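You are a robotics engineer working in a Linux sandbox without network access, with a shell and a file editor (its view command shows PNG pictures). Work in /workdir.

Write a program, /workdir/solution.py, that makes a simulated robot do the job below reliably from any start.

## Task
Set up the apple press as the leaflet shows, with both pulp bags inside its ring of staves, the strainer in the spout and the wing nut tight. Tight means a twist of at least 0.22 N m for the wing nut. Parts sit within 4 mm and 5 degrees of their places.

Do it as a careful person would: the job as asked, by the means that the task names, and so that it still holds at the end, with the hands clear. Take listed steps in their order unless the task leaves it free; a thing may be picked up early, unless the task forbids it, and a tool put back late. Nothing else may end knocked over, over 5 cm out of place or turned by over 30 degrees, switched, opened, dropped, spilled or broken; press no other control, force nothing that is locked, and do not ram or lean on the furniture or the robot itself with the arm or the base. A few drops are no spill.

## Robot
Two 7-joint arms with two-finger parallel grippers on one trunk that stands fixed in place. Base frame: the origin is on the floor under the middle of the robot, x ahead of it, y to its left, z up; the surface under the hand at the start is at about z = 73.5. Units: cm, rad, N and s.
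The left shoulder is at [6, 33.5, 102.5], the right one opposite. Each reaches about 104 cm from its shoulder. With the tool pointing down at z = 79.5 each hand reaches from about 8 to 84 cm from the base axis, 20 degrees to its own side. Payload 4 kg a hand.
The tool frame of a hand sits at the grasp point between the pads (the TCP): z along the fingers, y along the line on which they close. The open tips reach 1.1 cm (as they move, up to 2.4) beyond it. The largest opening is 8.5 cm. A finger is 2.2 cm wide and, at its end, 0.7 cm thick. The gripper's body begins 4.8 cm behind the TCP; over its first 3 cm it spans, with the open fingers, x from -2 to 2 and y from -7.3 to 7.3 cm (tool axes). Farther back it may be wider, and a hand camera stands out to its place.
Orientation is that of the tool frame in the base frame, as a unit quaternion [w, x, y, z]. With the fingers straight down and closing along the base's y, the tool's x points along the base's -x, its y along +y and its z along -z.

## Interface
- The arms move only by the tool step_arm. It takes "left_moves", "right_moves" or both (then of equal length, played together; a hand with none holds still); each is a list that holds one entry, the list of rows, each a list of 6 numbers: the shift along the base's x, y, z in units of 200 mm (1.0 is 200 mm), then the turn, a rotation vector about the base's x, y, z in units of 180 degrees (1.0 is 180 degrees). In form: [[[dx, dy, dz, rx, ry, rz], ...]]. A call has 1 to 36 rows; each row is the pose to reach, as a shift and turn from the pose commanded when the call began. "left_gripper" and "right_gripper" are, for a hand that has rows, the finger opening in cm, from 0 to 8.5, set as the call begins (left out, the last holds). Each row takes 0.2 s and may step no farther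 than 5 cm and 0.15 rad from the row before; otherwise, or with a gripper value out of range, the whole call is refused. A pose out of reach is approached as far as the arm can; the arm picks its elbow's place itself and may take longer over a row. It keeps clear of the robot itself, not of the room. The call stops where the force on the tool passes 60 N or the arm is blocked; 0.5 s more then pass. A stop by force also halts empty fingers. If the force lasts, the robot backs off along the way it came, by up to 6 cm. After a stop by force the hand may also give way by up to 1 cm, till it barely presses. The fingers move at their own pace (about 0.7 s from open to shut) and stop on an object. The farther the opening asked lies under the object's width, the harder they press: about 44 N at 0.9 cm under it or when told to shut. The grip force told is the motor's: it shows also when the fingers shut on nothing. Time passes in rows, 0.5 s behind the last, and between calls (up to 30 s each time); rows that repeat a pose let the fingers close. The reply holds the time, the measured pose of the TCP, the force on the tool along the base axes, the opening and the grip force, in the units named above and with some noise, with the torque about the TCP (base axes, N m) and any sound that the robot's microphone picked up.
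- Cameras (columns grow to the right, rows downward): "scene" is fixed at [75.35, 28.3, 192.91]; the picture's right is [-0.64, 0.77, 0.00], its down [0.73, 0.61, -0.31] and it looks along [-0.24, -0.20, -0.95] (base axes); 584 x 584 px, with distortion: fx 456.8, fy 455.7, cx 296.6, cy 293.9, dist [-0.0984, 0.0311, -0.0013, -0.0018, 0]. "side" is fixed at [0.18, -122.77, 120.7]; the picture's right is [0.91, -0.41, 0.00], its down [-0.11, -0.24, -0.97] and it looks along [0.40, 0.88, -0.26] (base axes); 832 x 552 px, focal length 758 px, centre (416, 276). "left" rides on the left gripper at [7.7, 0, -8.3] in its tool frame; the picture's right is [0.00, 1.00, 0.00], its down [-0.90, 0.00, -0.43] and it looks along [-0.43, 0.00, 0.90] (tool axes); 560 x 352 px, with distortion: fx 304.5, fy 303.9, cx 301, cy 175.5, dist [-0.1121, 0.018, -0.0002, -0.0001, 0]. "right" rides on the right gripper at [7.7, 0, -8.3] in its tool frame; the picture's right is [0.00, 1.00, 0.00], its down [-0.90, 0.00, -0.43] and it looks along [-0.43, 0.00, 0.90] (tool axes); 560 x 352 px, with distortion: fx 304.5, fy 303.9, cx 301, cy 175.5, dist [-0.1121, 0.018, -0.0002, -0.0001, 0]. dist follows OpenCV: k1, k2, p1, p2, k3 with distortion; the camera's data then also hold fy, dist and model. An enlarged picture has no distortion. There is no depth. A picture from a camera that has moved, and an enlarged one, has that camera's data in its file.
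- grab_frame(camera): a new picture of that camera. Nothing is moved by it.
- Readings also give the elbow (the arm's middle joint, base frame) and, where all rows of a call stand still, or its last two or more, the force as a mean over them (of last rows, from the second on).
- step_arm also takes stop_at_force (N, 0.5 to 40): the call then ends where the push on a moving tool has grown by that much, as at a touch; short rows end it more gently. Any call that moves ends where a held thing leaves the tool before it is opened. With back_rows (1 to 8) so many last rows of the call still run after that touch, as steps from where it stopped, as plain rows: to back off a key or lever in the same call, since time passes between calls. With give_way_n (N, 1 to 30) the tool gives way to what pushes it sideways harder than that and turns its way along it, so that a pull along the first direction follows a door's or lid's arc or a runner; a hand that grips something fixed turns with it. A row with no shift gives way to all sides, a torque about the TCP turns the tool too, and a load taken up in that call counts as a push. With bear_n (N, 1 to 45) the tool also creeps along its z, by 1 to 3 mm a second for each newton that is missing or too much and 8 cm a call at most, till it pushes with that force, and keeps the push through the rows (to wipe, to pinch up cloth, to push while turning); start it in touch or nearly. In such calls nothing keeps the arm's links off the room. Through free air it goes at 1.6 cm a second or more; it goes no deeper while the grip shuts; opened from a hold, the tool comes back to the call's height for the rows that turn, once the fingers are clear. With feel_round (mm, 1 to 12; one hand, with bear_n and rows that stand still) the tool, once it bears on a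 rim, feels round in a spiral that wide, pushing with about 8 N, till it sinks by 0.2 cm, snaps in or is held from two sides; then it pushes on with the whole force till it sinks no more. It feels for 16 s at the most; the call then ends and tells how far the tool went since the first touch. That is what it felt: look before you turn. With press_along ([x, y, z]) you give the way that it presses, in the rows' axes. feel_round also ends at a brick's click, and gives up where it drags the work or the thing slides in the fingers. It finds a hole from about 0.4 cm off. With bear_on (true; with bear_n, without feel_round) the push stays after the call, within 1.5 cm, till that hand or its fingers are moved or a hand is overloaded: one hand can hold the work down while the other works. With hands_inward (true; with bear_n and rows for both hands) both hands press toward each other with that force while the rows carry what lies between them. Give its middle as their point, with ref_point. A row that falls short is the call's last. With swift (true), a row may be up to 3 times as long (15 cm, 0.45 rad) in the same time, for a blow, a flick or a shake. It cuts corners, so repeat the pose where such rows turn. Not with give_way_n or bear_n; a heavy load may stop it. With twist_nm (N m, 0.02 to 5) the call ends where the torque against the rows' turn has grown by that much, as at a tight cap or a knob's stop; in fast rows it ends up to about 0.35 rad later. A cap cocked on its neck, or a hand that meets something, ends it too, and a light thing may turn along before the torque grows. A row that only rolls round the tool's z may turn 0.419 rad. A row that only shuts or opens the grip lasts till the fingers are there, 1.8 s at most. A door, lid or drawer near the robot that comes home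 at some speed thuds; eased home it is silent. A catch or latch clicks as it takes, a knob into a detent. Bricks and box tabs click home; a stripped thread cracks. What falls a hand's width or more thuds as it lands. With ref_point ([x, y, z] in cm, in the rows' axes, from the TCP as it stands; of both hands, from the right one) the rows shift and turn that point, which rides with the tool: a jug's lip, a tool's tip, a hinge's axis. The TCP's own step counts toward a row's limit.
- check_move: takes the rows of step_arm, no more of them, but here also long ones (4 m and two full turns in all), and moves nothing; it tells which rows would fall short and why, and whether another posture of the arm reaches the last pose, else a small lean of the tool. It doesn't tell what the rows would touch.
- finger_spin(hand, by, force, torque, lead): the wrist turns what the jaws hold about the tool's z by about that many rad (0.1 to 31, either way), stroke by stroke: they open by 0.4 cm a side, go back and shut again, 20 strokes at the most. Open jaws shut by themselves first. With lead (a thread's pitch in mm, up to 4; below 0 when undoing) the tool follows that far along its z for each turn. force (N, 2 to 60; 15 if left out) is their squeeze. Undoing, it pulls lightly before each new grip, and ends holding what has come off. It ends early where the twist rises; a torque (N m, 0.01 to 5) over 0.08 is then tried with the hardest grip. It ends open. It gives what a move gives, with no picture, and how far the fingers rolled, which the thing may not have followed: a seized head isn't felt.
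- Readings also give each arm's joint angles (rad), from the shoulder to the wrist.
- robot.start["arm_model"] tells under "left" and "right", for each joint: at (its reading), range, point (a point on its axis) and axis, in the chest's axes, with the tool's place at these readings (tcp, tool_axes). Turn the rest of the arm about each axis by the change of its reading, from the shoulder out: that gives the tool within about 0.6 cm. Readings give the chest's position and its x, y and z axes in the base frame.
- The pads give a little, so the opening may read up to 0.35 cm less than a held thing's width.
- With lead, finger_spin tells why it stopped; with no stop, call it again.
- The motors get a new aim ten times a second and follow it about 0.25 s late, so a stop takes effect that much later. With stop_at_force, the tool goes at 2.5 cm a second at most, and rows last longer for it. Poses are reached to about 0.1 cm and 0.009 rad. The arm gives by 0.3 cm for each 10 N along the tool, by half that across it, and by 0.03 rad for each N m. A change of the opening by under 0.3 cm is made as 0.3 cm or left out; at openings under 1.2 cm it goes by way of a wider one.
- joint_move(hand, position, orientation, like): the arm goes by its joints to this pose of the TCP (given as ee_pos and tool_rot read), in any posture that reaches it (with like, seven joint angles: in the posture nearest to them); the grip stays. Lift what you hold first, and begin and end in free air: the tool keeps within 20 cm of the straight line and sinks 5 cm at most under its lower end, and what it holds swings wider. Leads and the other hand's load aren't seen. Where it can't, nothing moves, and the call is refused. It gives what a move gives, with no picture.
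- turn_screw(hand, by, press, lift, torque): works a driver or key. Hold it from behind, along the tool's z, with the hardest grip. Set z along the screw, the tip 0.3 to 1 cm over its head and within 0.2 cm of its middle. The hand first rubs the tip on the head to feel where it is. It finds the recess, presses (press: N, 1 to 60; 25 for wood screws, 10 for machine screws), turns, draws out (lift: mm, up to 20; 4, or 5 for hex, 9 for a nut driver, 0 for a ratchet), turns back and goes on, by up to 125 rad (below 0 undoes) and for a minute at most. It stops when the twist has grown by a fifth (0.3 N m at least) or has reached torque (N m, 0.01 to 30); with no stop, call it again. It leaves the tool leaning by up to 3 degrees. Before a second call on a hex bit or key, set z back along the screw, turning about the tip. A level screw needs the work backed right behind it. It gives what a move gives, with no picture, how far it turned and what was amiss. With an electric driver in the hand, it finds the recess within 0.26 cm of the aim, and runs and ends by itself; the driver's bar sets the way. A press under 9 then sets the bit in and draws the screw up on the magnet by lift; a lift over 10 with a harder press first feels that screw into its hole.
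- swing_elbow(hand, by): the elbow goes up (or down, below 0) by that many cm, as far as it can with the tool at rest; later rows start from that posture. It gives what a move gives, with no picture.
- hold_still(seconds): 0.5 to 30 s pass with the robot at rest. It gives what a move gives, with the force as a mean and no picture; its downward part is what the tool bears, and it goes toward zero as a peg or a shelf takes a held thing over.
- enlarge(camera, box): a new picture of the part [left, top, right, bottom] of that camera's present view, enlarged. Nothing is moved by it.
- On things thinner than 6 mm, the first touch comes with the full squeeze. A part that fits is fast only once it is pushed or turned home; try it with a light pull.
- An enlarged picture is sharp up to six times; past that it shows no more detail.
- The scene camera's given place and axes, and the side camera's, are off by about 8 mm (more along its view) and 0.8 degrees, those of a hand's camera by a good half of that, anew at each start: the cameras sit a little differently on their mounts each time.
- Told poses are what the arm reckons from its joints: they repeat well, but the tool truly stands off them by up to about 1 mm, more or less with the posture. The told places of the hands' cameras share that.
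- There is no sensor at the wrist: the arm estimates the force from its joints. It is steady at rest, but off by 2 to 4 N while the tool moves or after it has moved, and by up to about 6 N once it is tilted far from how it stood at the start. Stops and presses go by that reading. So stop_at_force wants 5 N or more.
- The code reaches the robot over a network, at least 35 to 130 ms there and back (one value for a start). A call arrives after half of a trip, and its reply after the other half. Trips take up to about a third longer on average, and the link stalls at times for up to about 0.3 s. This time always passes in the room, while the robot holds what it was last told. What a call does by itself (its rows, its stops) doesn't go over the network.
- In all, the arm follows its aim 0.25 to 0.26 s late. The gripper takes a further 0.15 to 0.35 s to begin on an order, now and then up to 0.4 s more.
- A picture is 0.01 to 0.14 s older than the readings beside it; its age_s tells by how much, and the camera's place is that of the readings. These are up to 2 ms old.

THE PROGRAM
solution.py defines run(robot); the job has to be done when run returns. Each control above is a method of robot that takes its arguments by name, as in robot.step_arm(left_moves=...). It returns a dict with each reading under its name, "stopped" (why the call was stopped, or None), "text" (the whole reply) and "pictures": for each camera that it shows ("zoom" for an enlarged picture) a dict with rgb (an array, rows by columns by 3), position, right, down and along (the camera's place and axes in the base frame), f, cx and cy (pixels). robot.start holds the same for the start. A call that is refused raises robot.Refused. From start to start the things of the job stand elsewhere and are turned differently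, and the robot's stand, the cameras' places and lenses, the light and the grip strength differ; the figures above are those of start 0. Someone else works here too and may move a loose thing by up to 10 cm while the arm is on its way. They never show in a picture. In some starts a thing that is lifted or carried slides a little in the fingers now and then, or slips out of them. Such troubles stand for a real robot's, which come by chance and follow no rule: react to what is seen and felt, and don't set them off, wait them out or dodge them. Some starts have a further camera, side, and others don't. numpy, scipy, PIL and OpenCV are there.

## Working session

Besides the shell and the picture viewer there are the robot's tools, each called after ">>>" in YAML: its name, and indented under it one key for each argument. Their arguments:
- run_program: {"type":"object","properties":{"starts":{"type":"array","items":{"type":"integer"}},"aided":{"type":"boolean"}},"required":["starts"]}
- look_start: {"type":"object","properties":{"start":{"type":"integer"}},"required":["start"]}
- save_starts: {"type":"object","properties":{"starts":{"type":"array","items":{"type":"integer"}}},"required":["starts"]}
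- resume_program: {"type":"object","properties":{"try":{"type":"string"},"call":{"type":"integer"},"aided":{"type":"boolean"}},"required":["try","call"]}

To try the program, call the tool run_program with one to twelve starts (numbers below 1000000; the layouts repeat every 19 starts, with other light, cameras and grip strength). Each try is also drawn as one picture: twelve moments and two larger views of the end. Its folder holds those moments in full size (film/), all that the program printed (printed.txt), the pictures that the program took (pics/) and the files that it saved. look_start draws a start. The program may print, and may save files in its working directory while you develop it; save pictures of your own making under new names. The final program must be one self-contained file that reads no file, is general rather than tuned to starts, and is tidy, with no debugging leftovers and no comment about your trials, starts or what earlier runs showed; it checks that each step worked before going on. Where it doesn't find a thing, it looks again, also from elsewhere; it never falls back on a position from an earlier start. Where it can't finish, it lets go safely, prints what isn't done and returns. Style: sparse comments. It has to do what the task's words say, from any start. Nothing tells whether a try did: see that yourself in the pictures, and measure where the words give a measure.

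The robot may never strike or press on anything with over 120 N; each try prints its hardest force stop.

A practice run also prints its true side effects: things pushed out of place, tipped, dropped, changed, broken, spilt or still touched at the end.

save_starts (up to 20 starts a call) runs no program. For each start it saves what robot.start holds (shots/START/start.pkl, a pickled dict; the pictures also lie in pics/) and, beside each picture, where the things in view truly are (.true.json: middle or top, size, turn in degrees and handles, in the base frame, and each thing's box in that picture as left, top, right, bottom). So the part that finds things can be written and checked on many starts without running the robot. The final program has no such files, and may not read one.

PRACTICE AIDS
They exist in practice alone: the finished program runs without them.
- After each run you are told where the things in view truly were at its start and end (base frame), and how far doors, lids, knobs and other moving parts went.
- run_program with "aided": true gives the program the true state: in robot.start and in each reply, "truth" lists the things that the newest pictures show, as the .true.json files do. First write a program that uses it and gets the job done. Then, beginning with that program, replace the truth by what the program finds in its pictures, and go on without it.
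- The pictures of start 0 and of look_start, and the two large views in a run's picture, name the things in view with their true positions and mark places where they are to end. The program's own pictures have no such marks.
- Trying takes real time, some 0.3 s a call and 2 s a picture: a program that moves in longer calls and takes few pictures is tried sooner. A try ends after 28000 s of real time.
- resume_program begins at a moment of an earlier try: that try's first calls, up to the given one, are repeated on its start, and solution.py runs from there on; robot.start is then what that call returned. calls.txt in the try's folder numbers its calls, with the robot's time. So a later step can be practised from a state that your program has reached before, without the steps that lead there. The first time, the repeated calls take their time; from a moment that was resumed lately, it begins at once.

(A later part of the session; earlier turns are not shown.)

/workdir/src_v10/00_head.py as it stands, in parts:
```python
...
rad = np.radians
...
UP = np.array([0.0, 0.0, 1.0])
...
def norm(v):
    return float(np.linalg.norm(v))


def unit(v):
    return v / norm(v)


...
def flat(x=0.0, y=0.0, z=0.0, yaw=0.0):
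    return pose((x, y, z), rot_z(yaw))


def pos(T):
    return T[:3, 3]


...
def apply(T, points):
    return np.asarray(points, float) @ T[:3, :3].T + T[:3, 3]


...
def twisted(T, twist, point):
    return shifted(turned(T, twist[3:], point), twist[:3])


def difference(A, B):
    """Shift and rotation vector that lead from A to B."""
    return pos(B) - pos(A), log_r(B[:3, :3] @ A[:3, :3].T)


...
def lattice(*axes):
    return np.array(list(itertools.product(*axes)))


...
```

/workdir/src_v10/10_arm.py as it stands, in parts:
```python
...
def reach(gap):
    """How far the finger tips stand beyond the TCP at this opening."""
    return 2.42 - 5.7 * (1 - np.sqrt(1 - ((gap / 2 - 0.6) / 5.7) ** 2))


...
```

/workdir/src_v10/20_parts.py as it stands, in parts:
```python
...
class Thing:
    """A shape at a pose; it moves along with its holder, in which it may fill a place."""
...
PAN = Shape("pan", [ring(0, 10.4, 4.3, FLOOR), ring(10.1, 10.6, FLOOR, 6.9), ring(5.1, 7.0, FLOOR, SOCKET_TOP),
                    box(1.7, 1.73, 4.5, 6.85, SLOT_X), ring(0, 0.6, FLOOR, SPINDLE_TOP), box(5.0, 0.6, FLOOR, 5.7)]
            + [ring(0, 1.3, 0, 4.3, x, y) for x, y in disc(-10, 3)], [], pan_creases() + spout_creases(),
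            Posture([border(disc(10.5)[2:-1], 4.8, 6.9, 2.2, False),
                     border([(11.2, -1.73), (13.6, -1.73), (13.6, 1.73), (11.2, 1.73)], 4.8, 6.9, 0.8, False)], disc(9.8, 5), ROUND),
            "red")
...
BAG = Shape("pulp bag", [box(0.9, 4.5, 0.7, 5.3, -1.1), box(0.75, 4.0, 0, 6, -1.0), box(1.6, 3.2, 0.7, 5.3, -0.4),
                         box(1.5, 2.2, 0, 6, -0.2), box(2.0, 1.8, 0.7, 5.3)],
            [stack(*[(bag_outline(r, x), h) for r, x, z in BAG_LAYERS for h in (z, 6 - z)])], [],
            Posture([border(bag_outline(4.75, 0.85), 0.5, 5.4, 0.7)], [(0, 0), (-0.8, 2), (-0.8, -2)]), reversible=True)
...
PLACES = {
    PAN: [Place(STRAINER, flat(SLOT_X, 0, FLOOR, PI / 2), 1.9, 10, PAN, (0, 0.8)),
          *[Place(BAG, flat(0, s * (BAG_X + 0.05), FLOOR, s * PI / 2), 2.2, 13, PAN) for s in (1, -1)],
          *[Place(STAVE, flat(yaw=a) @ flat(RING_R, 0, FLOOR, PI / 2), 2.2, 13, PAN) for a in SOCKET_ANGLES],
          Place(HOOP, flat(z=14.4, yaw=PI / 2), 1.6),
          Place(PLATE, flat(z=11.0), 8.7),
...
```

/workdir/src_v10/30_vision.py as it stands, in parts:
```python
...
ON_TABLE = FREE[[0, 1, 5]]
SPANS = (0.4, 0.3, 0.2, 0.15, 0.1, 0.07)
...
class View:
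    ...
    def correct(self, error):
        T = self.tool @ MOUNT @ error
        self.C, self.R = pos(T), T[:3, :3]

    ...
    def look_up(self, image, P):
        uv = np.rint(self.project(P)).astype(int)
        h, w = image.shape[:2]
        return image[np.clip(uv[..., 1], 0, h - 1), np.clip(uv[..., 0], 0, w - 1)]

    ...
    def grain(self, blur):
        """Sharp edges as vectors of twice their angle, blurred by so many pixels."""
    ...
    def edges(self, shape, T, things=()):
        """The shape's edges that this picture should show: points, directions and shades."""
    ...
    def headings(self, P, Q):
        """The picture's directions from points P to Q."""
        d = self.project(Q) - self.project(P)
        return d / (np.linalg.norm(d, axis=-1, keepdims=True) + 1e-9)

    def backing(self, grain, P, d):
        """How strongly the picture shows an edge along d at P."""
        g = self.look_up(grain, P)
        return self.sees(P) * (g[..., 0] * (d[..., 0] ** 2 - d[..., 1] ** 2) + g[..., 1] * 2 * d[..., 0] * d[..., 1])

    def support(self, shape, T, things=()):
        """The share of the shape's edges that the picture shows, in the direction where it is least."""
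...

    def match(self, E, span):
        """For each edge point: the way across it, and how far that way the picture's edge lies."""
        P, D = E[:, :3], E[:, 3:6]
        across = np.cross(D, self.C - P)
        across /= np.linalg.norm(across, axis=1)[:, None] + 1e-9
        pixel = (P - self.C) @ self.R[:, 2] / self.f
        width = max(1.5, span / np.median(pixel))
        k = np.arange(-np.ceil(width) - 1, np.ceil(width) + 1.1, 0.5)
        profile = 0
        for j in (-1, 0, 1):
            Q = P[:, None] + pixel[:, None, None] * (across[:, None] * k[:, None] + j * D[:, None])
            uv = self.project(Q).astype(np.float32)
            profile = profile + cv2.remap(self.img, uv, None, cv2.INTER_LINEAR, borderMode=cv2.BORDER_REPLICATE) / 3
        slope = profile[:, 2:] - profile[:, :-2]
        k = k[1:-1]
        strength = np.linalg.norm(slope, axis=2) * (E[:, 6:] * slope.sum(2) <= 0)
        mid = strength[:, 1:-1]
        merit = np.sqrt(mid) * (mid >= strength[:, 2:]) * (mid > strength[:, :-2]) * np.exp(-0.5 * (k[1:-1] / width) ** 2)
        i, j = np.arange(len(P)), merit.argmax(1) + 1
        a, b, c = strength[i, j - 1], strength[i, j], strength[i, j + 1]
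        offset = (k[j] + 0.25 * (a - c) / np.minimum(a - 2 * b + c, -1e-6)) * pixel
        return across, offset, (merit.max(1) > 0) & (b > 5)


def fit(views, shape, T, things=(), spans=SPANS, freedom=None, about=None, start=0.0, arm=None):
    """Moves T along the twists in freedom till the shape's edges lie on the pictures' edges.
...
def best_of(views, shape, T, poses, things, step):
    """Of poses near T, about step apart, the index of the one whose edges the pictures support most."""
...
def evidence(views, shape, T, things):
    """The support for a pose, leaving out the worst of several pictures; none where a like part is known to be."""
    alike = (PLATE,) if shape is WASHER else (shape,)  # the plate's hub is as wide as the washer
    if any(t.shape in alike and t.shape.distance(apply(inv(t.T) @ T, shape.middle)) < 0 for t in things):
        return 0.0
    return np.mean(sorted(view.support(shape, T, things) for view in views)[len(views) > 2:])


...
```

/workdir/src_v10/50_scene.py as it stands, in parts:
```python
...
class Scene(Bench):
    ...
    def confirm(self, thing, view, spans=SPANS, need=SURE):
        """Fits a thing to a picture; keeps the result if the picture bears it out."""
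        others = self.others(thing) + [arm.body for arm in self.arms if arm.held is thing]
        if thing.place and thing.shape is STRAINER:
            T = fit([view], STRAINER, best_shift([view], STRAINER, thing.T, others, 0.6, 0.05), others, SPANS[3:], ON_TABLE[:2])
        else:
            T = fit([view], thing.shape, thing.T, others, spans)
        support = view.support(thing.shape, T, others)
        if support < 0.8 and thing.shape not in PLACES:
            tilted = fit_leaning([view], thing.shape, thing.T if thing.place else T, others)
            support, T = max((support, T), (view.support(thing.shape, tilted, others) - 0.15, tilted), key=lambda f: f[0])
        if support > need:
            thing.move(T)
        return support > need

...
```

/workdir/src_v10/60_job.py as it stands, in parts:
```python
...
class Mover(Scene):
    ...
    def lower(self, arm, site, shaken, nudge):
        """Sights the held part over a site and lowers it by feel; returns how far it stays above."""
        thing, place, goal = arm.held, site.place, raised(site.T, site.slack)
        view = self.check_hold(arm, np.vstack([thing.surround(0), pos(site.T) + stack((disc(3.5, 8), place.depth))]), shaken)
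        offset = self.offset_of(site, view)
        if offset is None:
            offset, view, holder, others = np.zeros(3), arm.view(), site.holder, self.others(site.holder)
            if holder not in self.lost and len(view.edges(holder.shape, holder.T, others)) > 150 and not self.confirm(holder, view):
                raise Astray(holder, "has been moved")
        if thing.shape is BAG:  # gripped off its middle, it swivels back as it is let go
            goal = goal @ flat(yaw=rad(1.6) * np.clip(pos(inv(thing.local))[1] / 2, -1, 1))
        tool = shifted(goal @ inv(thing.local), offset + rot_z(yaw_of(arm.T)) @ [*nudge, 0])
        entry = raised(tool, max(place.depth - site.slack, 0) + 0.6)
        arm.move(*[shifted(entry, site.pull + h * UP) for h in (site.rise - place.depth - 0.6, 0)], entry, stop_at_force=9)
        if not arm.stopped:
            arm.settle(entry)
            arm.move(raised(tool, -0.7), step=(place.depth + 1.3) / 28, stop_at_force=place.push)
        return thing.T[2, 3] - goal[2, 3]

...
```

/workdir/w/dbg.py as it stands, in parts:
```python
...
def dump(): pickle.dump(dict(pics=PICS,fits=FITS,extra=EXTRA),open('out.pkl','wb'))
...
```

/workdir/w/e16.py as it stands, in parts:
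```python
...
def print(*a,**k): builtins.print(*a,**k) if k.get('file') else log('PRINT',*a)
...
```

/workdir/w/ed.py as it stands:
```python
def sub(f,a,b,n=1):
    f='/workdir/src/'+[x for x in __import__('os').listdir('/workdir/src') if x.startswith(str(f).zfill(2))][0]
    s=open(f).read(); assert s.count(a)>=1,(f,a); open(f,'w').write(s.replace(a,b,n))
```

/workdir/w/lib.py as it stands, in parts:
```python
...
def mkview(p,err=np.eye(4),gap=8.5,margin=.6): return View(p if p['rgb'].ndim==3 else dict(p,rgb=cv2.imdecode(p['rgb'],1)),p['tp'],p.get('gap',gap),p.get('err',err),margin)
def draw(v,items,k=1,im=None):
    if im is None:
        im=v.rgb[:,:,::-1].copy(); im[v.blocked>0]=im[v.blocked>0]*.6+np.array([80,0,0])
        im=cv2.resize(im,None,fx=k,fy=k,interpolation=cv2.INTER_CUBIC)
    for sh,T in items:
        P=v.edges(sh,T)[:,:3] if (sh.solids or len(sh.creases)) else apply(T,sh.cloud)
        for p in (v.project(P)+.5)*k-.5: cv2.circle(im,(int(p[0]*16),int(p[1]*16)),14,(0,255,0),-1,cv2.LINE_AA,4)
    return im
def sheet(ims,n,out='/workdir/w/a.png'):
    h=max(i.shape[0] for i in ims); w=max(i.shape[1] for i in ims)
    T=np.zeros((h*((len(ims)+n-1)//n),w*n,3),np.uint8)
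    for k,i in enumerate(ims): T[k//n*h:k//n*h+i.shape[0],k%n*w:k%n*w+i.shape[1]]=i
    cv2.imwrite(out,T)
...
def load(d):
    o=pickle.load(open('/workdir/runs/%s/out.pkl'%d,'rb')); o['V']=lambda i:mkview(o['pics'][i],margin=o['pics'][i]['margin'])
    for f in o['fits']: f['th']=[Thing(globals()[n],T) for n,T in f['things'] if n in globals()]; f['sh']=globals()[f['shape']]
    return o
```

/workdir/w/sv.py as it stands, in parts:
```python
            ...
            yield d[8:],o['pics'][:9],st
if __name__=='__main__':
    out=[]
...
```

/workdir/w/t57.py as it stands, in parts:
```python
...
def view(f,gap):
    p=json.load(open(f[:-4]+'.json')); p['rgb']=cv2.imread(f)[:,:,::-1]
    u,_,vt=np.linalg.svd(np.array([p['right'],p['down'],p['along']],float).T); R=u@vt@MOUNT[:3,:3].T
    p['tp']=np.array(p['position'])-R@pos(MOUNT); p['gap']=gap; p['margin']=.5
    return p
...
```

View /workdir/w/a.png

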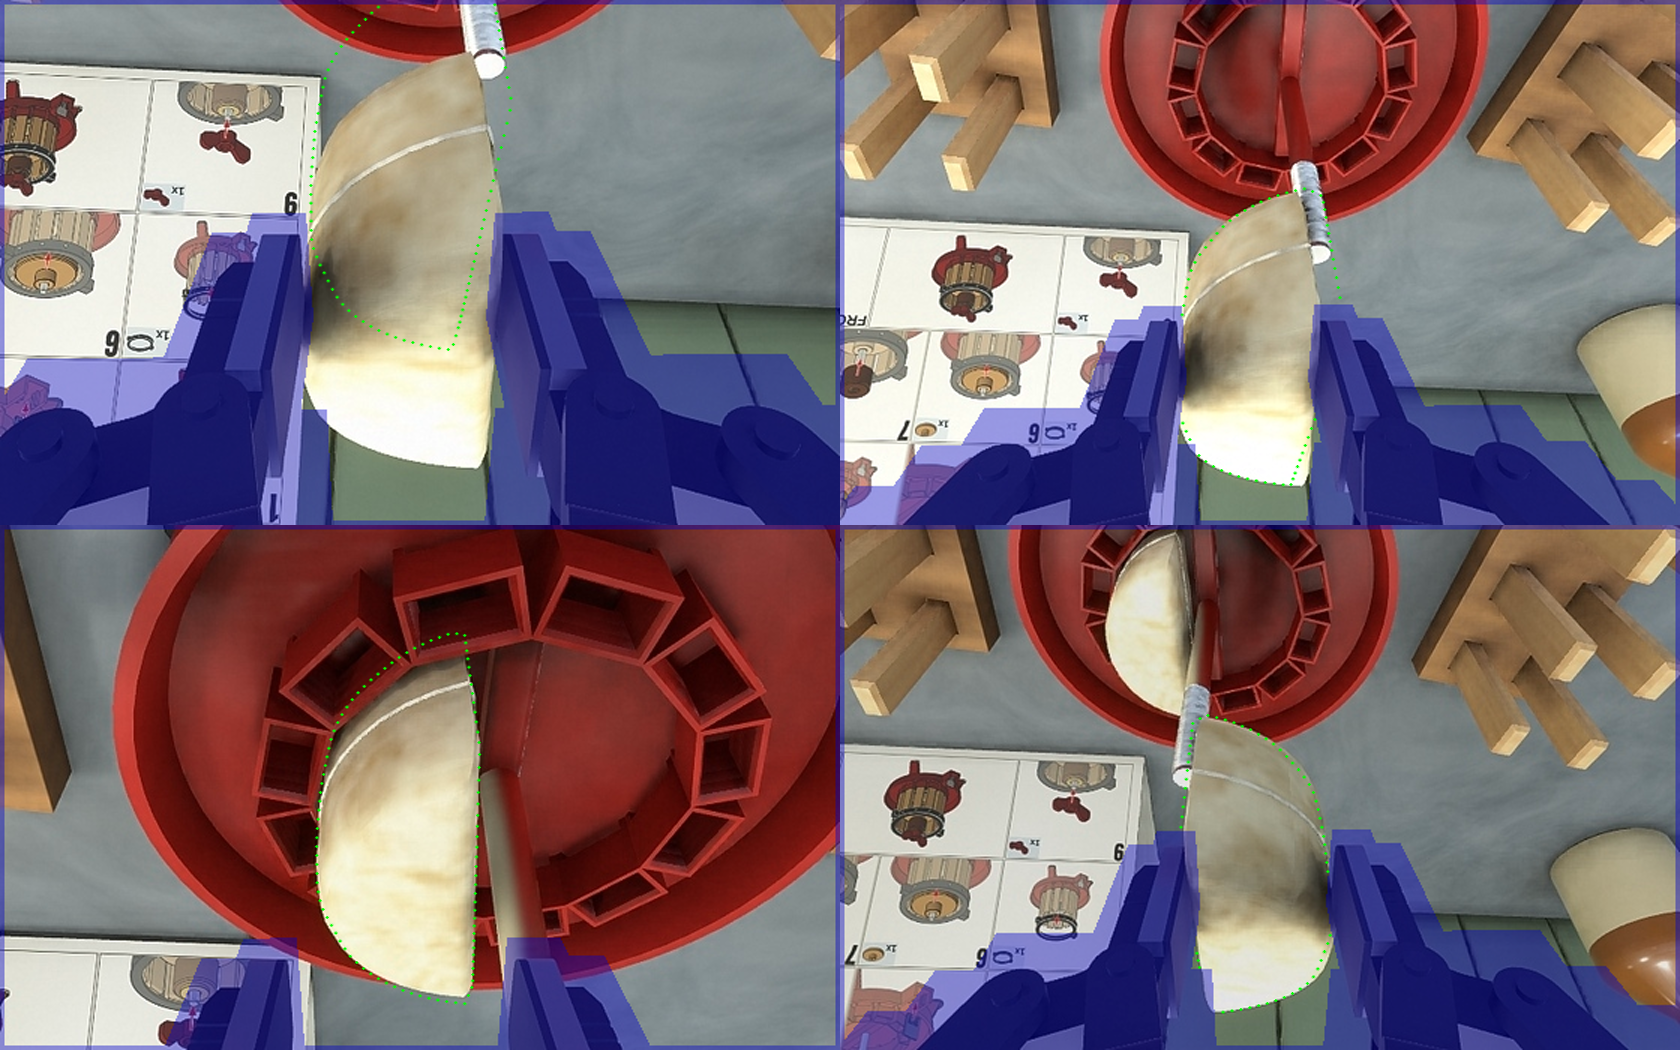

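```bash
cd /workdir/w && sed -n 1,200p ../src/10_arm* | grep -n "def view" -A32; grep -n "def lattice" -A8 ../src/*.py; grep -n "def correct" -A8 ../src/*.py; cat > t63.py <<'E'
from lib import *
D=[]
for d in sorted(glob.glob('/workdir/runs/0[34]*_start*/out.pkl')):
    r=d.split('/')[3]
    if not 35<=int(r[:3])<=44: continue
    o=load(r); grp=None
    for f in o['fits']:
        if f['shape']!='BAG': continue
        if len(f['pics'])==2 and not f.get('free'):
            if not grp or grp[0]['pics']!=f['pics']: grp=[]
            grp.append(f); continue
        if grp and len(f['pics'])==1 and abs(f['T0'][2,3]-78.5)<.02 and f['pics'][0]-grp[0]['pics'][1]<=2 and f['share']>.6:
            H=f['T0']; p=o['pics'][f['pics'][0]]
            D.append(dict(r=r,n=f['pics'][0],held=[o['pics'][i] for i in grp[0]['pics']],T0=grp[0]['T0'],fits=[g['T'] for g in grp],th=[(n,T) for n,T in grp[0]['things'] if n in globals()],
                 e=np.degrees(difference(H,f['T'])[1][2]),sh=pos(f['T'])-pos(H),H=H,side=np.sign((np.array(p['tp'])-pos(H))@np.cross(UP,H[:3,0])),pt=1.6*(int(r[:3])>=39)))
        grp=None
print(len(D),collections.Counter(len(d['fits']) for d in D)); pickle.dump(D,open('bags3.pkl','wb'))
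E
python t63.py
```

```text
158:    def view(self, points=None):
159-        """A picture of the hand's camera, enlarged round the given points."""
160-        if points is None:
161-            picture = self.robot.grab_frame(camera=self.side)["pictures"][self.side]
162-        else:
163-            size = np.array(self.lens["rgb"].shape[1::-1], float)
164-            q = apply(inv(self.T @ MOUNT @ self.cam_error), points)
165-            uv = np.clip(q[:, :2] / np.maximum(q[:, 2:], 1) * self.lens["f"] + [self.lens["cx"], self.lens["cy"]], 0, size)
166-            half = size / 2 * np.clip(((np.ptp(uv, axis=0) + 8) / size).max(), 0.2, 1)
167-            middle = np.clip((uv.min(0) + uv.max(0)) / 2, half, size - half)
168-            picture = self.robot.enlarge(camera=self.side, box=floats(np.r_[middle - half, middle + half]))["pictures"]["zoom"]
169-        return View(picture, pos(self.T), self.gap, self.cam_error, 0.15 if self.calibrated else 0.6)
170-
../src/00_head.py:132:def lattice(*axes):
../src/00_head.py-133-    return np.array(list(itertools.product(*axes)))
../src/00_head.py-134-
../src/00_head.py-135-
../src/00_head.py-136-def grid(centre, half, step):
../src/00_head.py-137-    return lattice(*[c + np.arange(-h, h + 1e-6, step) for c, h in zip(centre[:2], np.broadcast_to(half, 2))])
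../src/00_head.py-138-
../src/00_head.py-139-
../src/00_head.py-140-def hand_rot(yaw, pitch=0.0):
../src/30_vision.py:36:    def correct(self, error):
../src/30_vision.py-37-        T = self.tool @ MOUNT @ error
../src/30_vision.py-38-        self.C, self.R = pos(T), T[:3, :3]
../src/30_vision.py-39-
../src/30_vision.py-40-    def project(self, P):
../src/30_vision.py-41-        q = (P - self.C) @ self.R
../src/30_vision.py-42-        return q[..., :2] / np.maximum(q[..., 2:], 0.5) * self.f + self.centre
../src/30_vision.py-43-
../src/30_vision.py-44-    def look_up(self, image, P):
126 Counter({4: 126})
```

```bash
cd /workdir/w && cat > t64.py <<'E'
from lib import *
import multiprocessing as mp
D=pickle.load(open('bags3.pkl','rb'))
def warmth(views,B,th,d=.12):
    out=[]
    for v in views:
        E=v.edges(BAG,B,th); P=E[:,:3]; m=np.cross(E[:,3:6],v.C-P); m/=np.linalg.norm(m,axis=1)[:,None]
        m*=np.sign(((P-apply(B,BAG.middle))*m).sum(1))[:,None]
        g=np.log(v.img+10); g=g[...,0]-g[...,2]
        out.append((abs(v.look_up(g,P-d*m)-.3)<.25).mean())
    return np.mean(out)
def one(d):
    up,lo=[mkview(p,margin=p['margin']) for p in d['held']]; up.tool=lo.tool; up.correct(d['held'][1]['err']); views=[up,lo]
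    th=[Thing(globals()[n],T) for n,T in d['th']]; A=lo.tool; gap=d['held'][1]['gap']; T0=d['T0']
    closing=A[:3,1]; pads,down=apply(A,[0,0,reach(gap)-.8]),unit(closing[2]*closing-UP+.05*A[:3,2])
    across,ways=np.cross(down,closing),np.zeros((5,6)); ways[:2,:3],ways[2:,3:]=(down,across),(closing,down,across)
    loose=np.r_[.4,.3,rad([10,4,0])+1e-4]
    sup=np.array([evidence(views,BAG,T,th) for T in d['fits']]); s0=sup.copy(); sup[0]+=.1
    used=d['fits'][sup.argmax()] if sup.max()>.55 else T0
    def likeliest(moves,step=.15): return moves[best_of(views,BAG,T0,[twisted(T0,x@ways,pads) for x in moves],th,step)]/loose
    F=lambda start,spans=SPANS[2:]: fit(views,BAG,T0,th,spans,loose[:,None]*ways,pads,start)
    M=lattice(np.arange(-.3,.61,.15),np.arange(-.3,.31,.15),rad(np.arange(-6,6.1,1.5)),rad(np.arange(-6,6.1,1)),[0])
    x=likeliest(M)
    extra=[F(x),F(x,SPANS[3:])]+[F([0,0,p,s,0],SPANS[2:]) for p in (-.3,.3) for s in (-1.2,-.5,.5,1.2)]
    C=d['fits']+extra
    yaw=lambda T: np.degrees(difference(used,T)[1][2])
    return dict(yaws=[yaw(T) for T in C],y0=yaw(T0),sup=[evidence(views,BAG,T,th) for T in C],tot=[sum(v.backing(v.grain(1.0),E[:,:3],v.headings(E[:,:3],E[:,:3]+.01*E[:,3:6])).mean() for v in views for E in [v.edges(BAG,T,th)]) for T in C],e=d['e'],side=d['side'],pt=d['pt'],r=d['r'],n=d['n'])
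if __name__=='__main__':
    with mp.Pool(4) as p: R=p.map(one,D)
    pickle.dump(R,open('bags4.pkl','wb'))
E
nproc; time OMP_NUM_THREADS=1 python t64.py; cat > t65.py <<'E'
import pickle,numpy as np
R=pickle.load(open('bags4.pkl','rb'))
def pick(r,idx,key='sup',bonus=0):
    s=np.array([r[key][i] for i in idx]); s[0]+=bonus; return r['yaws'][idx[int(s.argmax())]]
M={'now':lambda r:0,'prior':lambda r:r['y0'],'first':lambda r:r['yaws'][0],'4 nobonus':lambda r:pick(r,[0,1,2,3]),'lat':lambda r:r['yaws'][4],'lat3':lambda r:r['yaws'][5],
'+lat':lambda r:pick(r,[0,1,2,3,4],bonus=.1),'+lat nb':lambda r:pick(r,[0,1,2,3,4]),'all':lambda r:pick(r,list(range(14))),'all tot':lambda r:pick(r,list(range(14)),'tot'),'+lat tot':lambda r:pick(r,[0,1,2,3,4],'tot'),
'half':lambda r:(r['y0']+pick(r,list(range(14))))/2,'halfnow':lambda r:r['y0']/2}
for k,f in M.items():
    e=np.array([(r['e']-f(r))*r['side']-r['pt'] for r in R]); print('%-10s mean %.2f sd %.2f range %.1f %.1f'%(k,e.mean(),e.std(),e.min(),e.max()))
E
python t65.py
```

```text
2
now        mean -2.15 sd 1.05 range -5.9 0.5
prior      mean -1.19 sd 1.10 range -5.7 2.9
first      mean -2.32 sd 1.19 range -7.8 0.5
4 nobonus  mean -2.05 sd 1.36 range -5.3 4.4
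lat        mean -2.33 sd 1.23 range -7.5 1.9
lat3       mean -2.29 sd 1.24 range -7.1 2.4
+lat       mean -2.18 sd 1.05 range -5.9 0.5
+lat nb    mean -2.05 sd 1.37 range -5.3 4.4
all        mean -2.03 sd 1.33 range -6.7 2.4
all tot    mean -2.26 sd 1.39 range -7.4 4.4
+lat tot   mean -2.27 sd 1.38 range -7.4 4.4
half       mean -1.61 sd 1.06 range -6.2 2.6
halfnow    mean -1.67 sd 0.96 range -5.1 1.7
real	0m55.975s
user	1m47.910s
sys	0m0.655s
```

```bash
cd /workdir/w && cat > t66.py <<'E'
import pickle,numpy as np
np.set_printoptions(precision=2,suppress=True,linewidth=200)
R=pickle.load(open('bags4.pkl','rb'))
for i,r in enumerate(R):
    e=r['e']*r['side']-r['pt']
    if abs(e+2.15)>1.8: print(i,r['r'],r['n'],'%.1f'%e,'need %.1f'%((e+2.15)),'prior %.1f'%(r['y0']*r['side']),sorted({('%.0f'%(y*r['side']),'%.2f'%s) for y,s in zip(r['yaws'],r['sup'])},key=lambda t:t[1])[::-1][:6])
E
python t66.py
```

```text
65 038_start131 35 0.0 need 2.2 prior 1.4 [('-0', '0.71'), ('2', '0.70'), ('-0', '0.69'), ('-0', '0.67'), ('2', '0.65'), ('3', '0.60')]
67 038_start132 35 -4.0 need -1.8 prior -1.4 [('-1', '0.49'), ('-0', '0.48'), ('0', '0.48'), ('-1', '0.47'), ('-0', '0.47'), ('-1', '0.46')]
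73 038_start134 43 -0.0 need 2.1 prior 0.0 [('-0', '0.74'), ('-0', '0.72'), ('-0', '0.71'), ('-1', '0.71'), ('0', '0.68'), ('-1', '0.67')]
84 039_start140 35 -0.2 need 2.0 prior 0.7 [('1', '0.62'), ('-0', '0.60'), ('-0', '0.59'), ('-0', '0.58'), ('-0', '0.57'), ('0', '0.57')]
89 039_start142 39 -4.5 need -2.4 prior -1.2 [('-1', '0.83'), ('-0', '0.82'), ('0', '0.82'), ('0', '0.80'), ('-0', '0.79'), ('-1', '0.78')]
102 039_start149 35 -4.5 need -2.4 prior -0.4 [('-3', '0.69'), ('-3', '0.68'), ('-0', '0.66'), ('0', '0.66'), ('-2', '0.66'), ('-0', '0.65')]
103 039_start149 39 0.5 need 2.6 prior -2.4 [('-2', '0.75'), ('-4', '0.73'), ('-2', '0.73'), ('-4', '0.71'), ('-1', '0.71'), ('-5', '0.64')]
106 043_start131 35 0.5 need 2.7 prior 1.3 [('2', '0.77'), ('-0', '0.73'), ('2', '0.65'), ('3', '0.62'), ('3', '0.60'), ('3', '0.59')]
117 043_start145 39 -5.1 need -3.0 prior -0.1 [('0', '0.80'), ('-0', '0.80'), ('0', '0.79'), ('0', '0.78'), ('-0', '0.77'), ('1', '0.72')]
123 043_start149 35 -5.9 need -3.7 prior -1.7 [('-2', '0.65'), ('-1', '0.65'), ('-4', '0.62'), ('-1', '0.62'), ('-0', '0.61'), ('-0', '0.60')]
125 043_start149 43 -0.0 need 2.1 prior 0.9 [('0', '0.82'), ('0', '0.81'), ('1', '0.79'), ('-0', '0.77'), ('1', '0.75'), ('1', '0.74')]
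```

```bash
cd /workdir/w && cat > /tmp/e.py <<'E'
from ed import sub
sub(30,'''    def match(self, E, span):
''','''    def relief(self, shape, T, things):
        """How much brighter the picture is just inside a plain shape's outline than just outside."""
        E = self.edges(shape, T, things)
        P, light = E[:, :3], np.log(self.img[..., 1] + 10)
        across = np.cross(E[:, 3:6], self.C - P)
        across *= 0.12 / (np.linalg.norm(across, axis=1)[:, None] + 1e-9)
        return np.clip(self.look_up(light, P + across) - self.look_up(light, P - across), -0.5, 0.8).sum() / max(len(P), 1)

    def match(self, E, span):
''')
sub(50,'''SPANS[3:], ON_TABLE[:2])
        else:
''','''SPANS[3:], ON_TABLE[:2])
        elif thing.place and thing.shape is BAG:  # the edge of the pan's rib runs close beside its own
            fits = [fit([view], BAG, thing.T @ flat(yaw=a), others, spans) for a in rad([0, -3, 3, -6, 6])]
            T = max(fits, key=lambda T: view.relief(BAG, T, others))
        else:
''')
sub(60,'rad(1.6) * np.clip','rad(2.3) * np.clip')
E
PYTHONPATH=.:$PYTHONPATH python /tmp/e.py && cat > t67.py <<'E'
from lib import *
D=pickle.load(open('bags2.pkl','rb')); n=0; rel=[]
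for i,d in enumerate(D):
    v=mkview(d['p'],margin=d['p']['margin']); th=[Thing(globals()[n],T) for n,T in d['th']]; H=d['H']
    ang=lambda B: np.degrees(difference(H,B)[1][2])
    F=[fit([v],BAG,H@flat(yaw=a),th) for a in rad([0,-3,3,-6,6])]
    B=max(F,key=lambda T:v.relief(BAG,T,th)); rel.append(v.relief(BAG,B,th))
    if abs(ang(B)-ang(F[0]))>.7 or v.support(BAG,B,th)<.7: print(d['r'],d['n'],'%.1f %.1f'%(ang(F[0]),ang(B)),'%.2f %.2f'%(v.support(BAG,F[0],th),v.support(BAG,B,th)),'%.2f %.2f'%(v.relief(BAG,F[0],th),rel[-1]))
print(np.percentile(rel,[2,10,50,90]))
D=pickle.load(open('bags.pkl','rb')); ims=[]
for d in D:
    if d['r']!='049_start151': continue
    v=mkview(d['p'],margin=.5); T=d['T']; th=[Thing(PAN,T)]+[Thing(BAG,T@PLACES[PAN][2-d['k']].local)]*d['second']; H=T@PLACES[PAN][1+d['k']].local
    ang=lambda B: np.degrees(difference(H,B)[1][2])
    F=[fit([v],BAG,H@flat(yaw=a),th) for a in rad([0,-3,3,-6,6])]
    B=max(F,key=lambda T:v.relief(BAG,T,th)); print(d['n'],d['tr'],[('%.1f'%ang(T),'%.2f'%v.relief(BAG,T,th),'%.2f'%v.support(BAG,T,th)) for T in F])
    ims+=[draw(v,[(BAG,F[0])],1.4),draw(v,[(BAG,B)],1.4)]
sheet(ims,2)
E
python t67.py
```

```text
034_start93 43 -2.8 10.5 0.00 0.08 -0.02 0.01
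034_start93 44 -2.6 1.4 0.26 0.21 0.04 0.08
037_start120 39 -3.7 -3.7 0.66 0.66 0.67 0.67
038_start136 35 1.0 1.0 0.69 0.69 0.65 0.65
038_start136 39 -3.5 -3.5 0.68 0.68 0.71 0.71
[0.559 0.595 0.679 0.727]
139 1 [('0.7', '0.68', '0.96'), ('0.7', '0.68', '0.96'), ('0.7', '0.68', '0.96'), ('-8.1', '0.43', '0.39'), ('0.7', '0.68', '0.96')]
174 -5 [('-3.4', '0.37', '0.84'), ('-1.9', '0.42', '0.85'), ('-0.3', '0.41', '0.76'), ('-4.9', '0.70', '0.91'), ('-0.2', '0.41', '0.76')]
```

View /workdir/w/a.png

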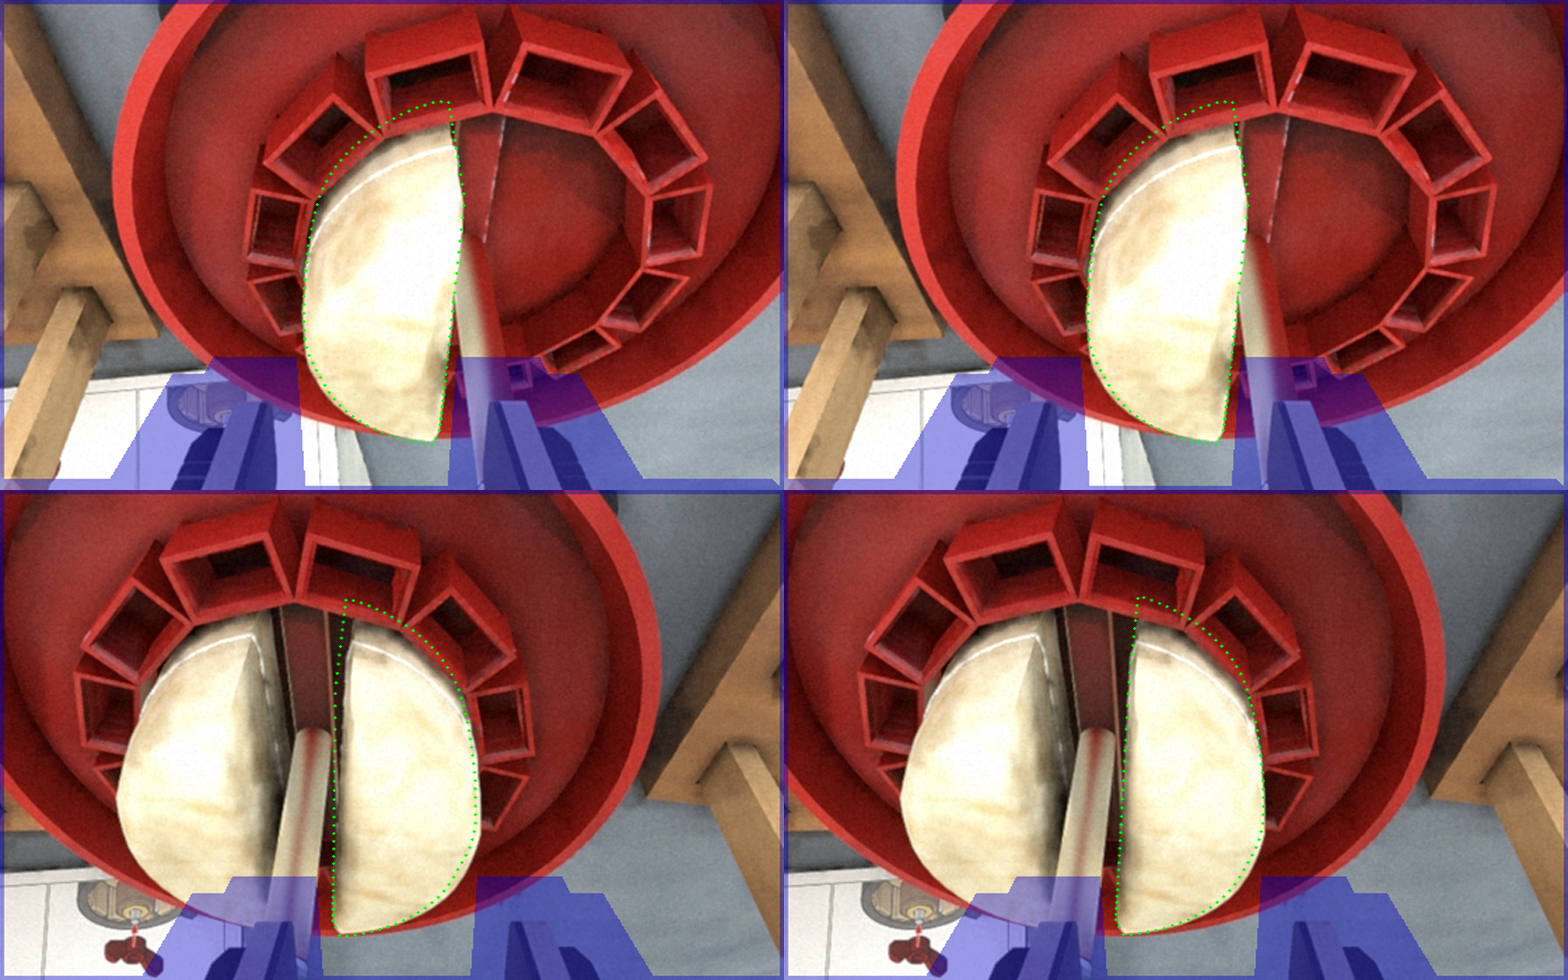

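```bash
cd /workdir/w && cat > /tmp/e.py <<'E'
from ed import sub
sub(50,'''            fits = [fit([view], BAG, thing.T @ flat(yaw=a), others, spans) for a in rad([0, -3, 3, -6, 6])]
''','''            fits = [fit([view], BAG, thing.T @ flat(x, yaw=a), others, spans) for x in (0, 0.2) for a in rad([0, -3, 3, -6, 6])]
''')
E
PYTHONPATH=.:$PYTHONPATH python /tmp/e.py && grep -n "^def flat" -A3 ../src/00_head.py && cd .. && ./build.sh && cp -r src src_v11 && diff <(cat src_v10/*.py) solution.py
```

```text
74:def flat(x=0.0, y=0.0, z=0.0, yaw=0.0):
75-    return pose((x, y, z), rot_z(yaw))
76-
77-
723a724,731
>     def relief(self, shape, T, things):
>         """How much brighter the picture is just inside a plain shape's outline than just outside."""
>         E = self.edges(shape, T, things)
>         P, light = E[:, :3], np.log(self.img[..., 1] + 10)
>         across = np.cross(E[:, 3:6], self.C - P)
>         across *= 0.12 / (np.linalg.norm(across, axis=1)[:, None] + 1e-9)
>         return np.clip(self.look_up(light, P + across) - self.look_up(light, P - across), -0.5, 0.8).sum() / max(len(P), 1)
> 
1409a1418,1420
>         elif thing.place and thing.shape is BAG:  # the edge of the pan's rib runs close beside its own
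>             fits = [fit([view], BAG, thing.T @ flat(x, yaw=a), others, spans) for x in (0, 0.2) for a in rad([0, -3, 3, -6, 6])]
>             T = max(fits, key=lambda T: view.relief(BAG, T, others))
1633c1644
<             goal = goal @ flat(yaw=rad(1.6) * np.clip(pos(inv(thing.local))[1] / 2, -1, 1))
---
>             goal = goal @ flat(yaw=rad(2.3) * np.clip(pos(inv(thing.local))[1] / 2, -1, 1))
```

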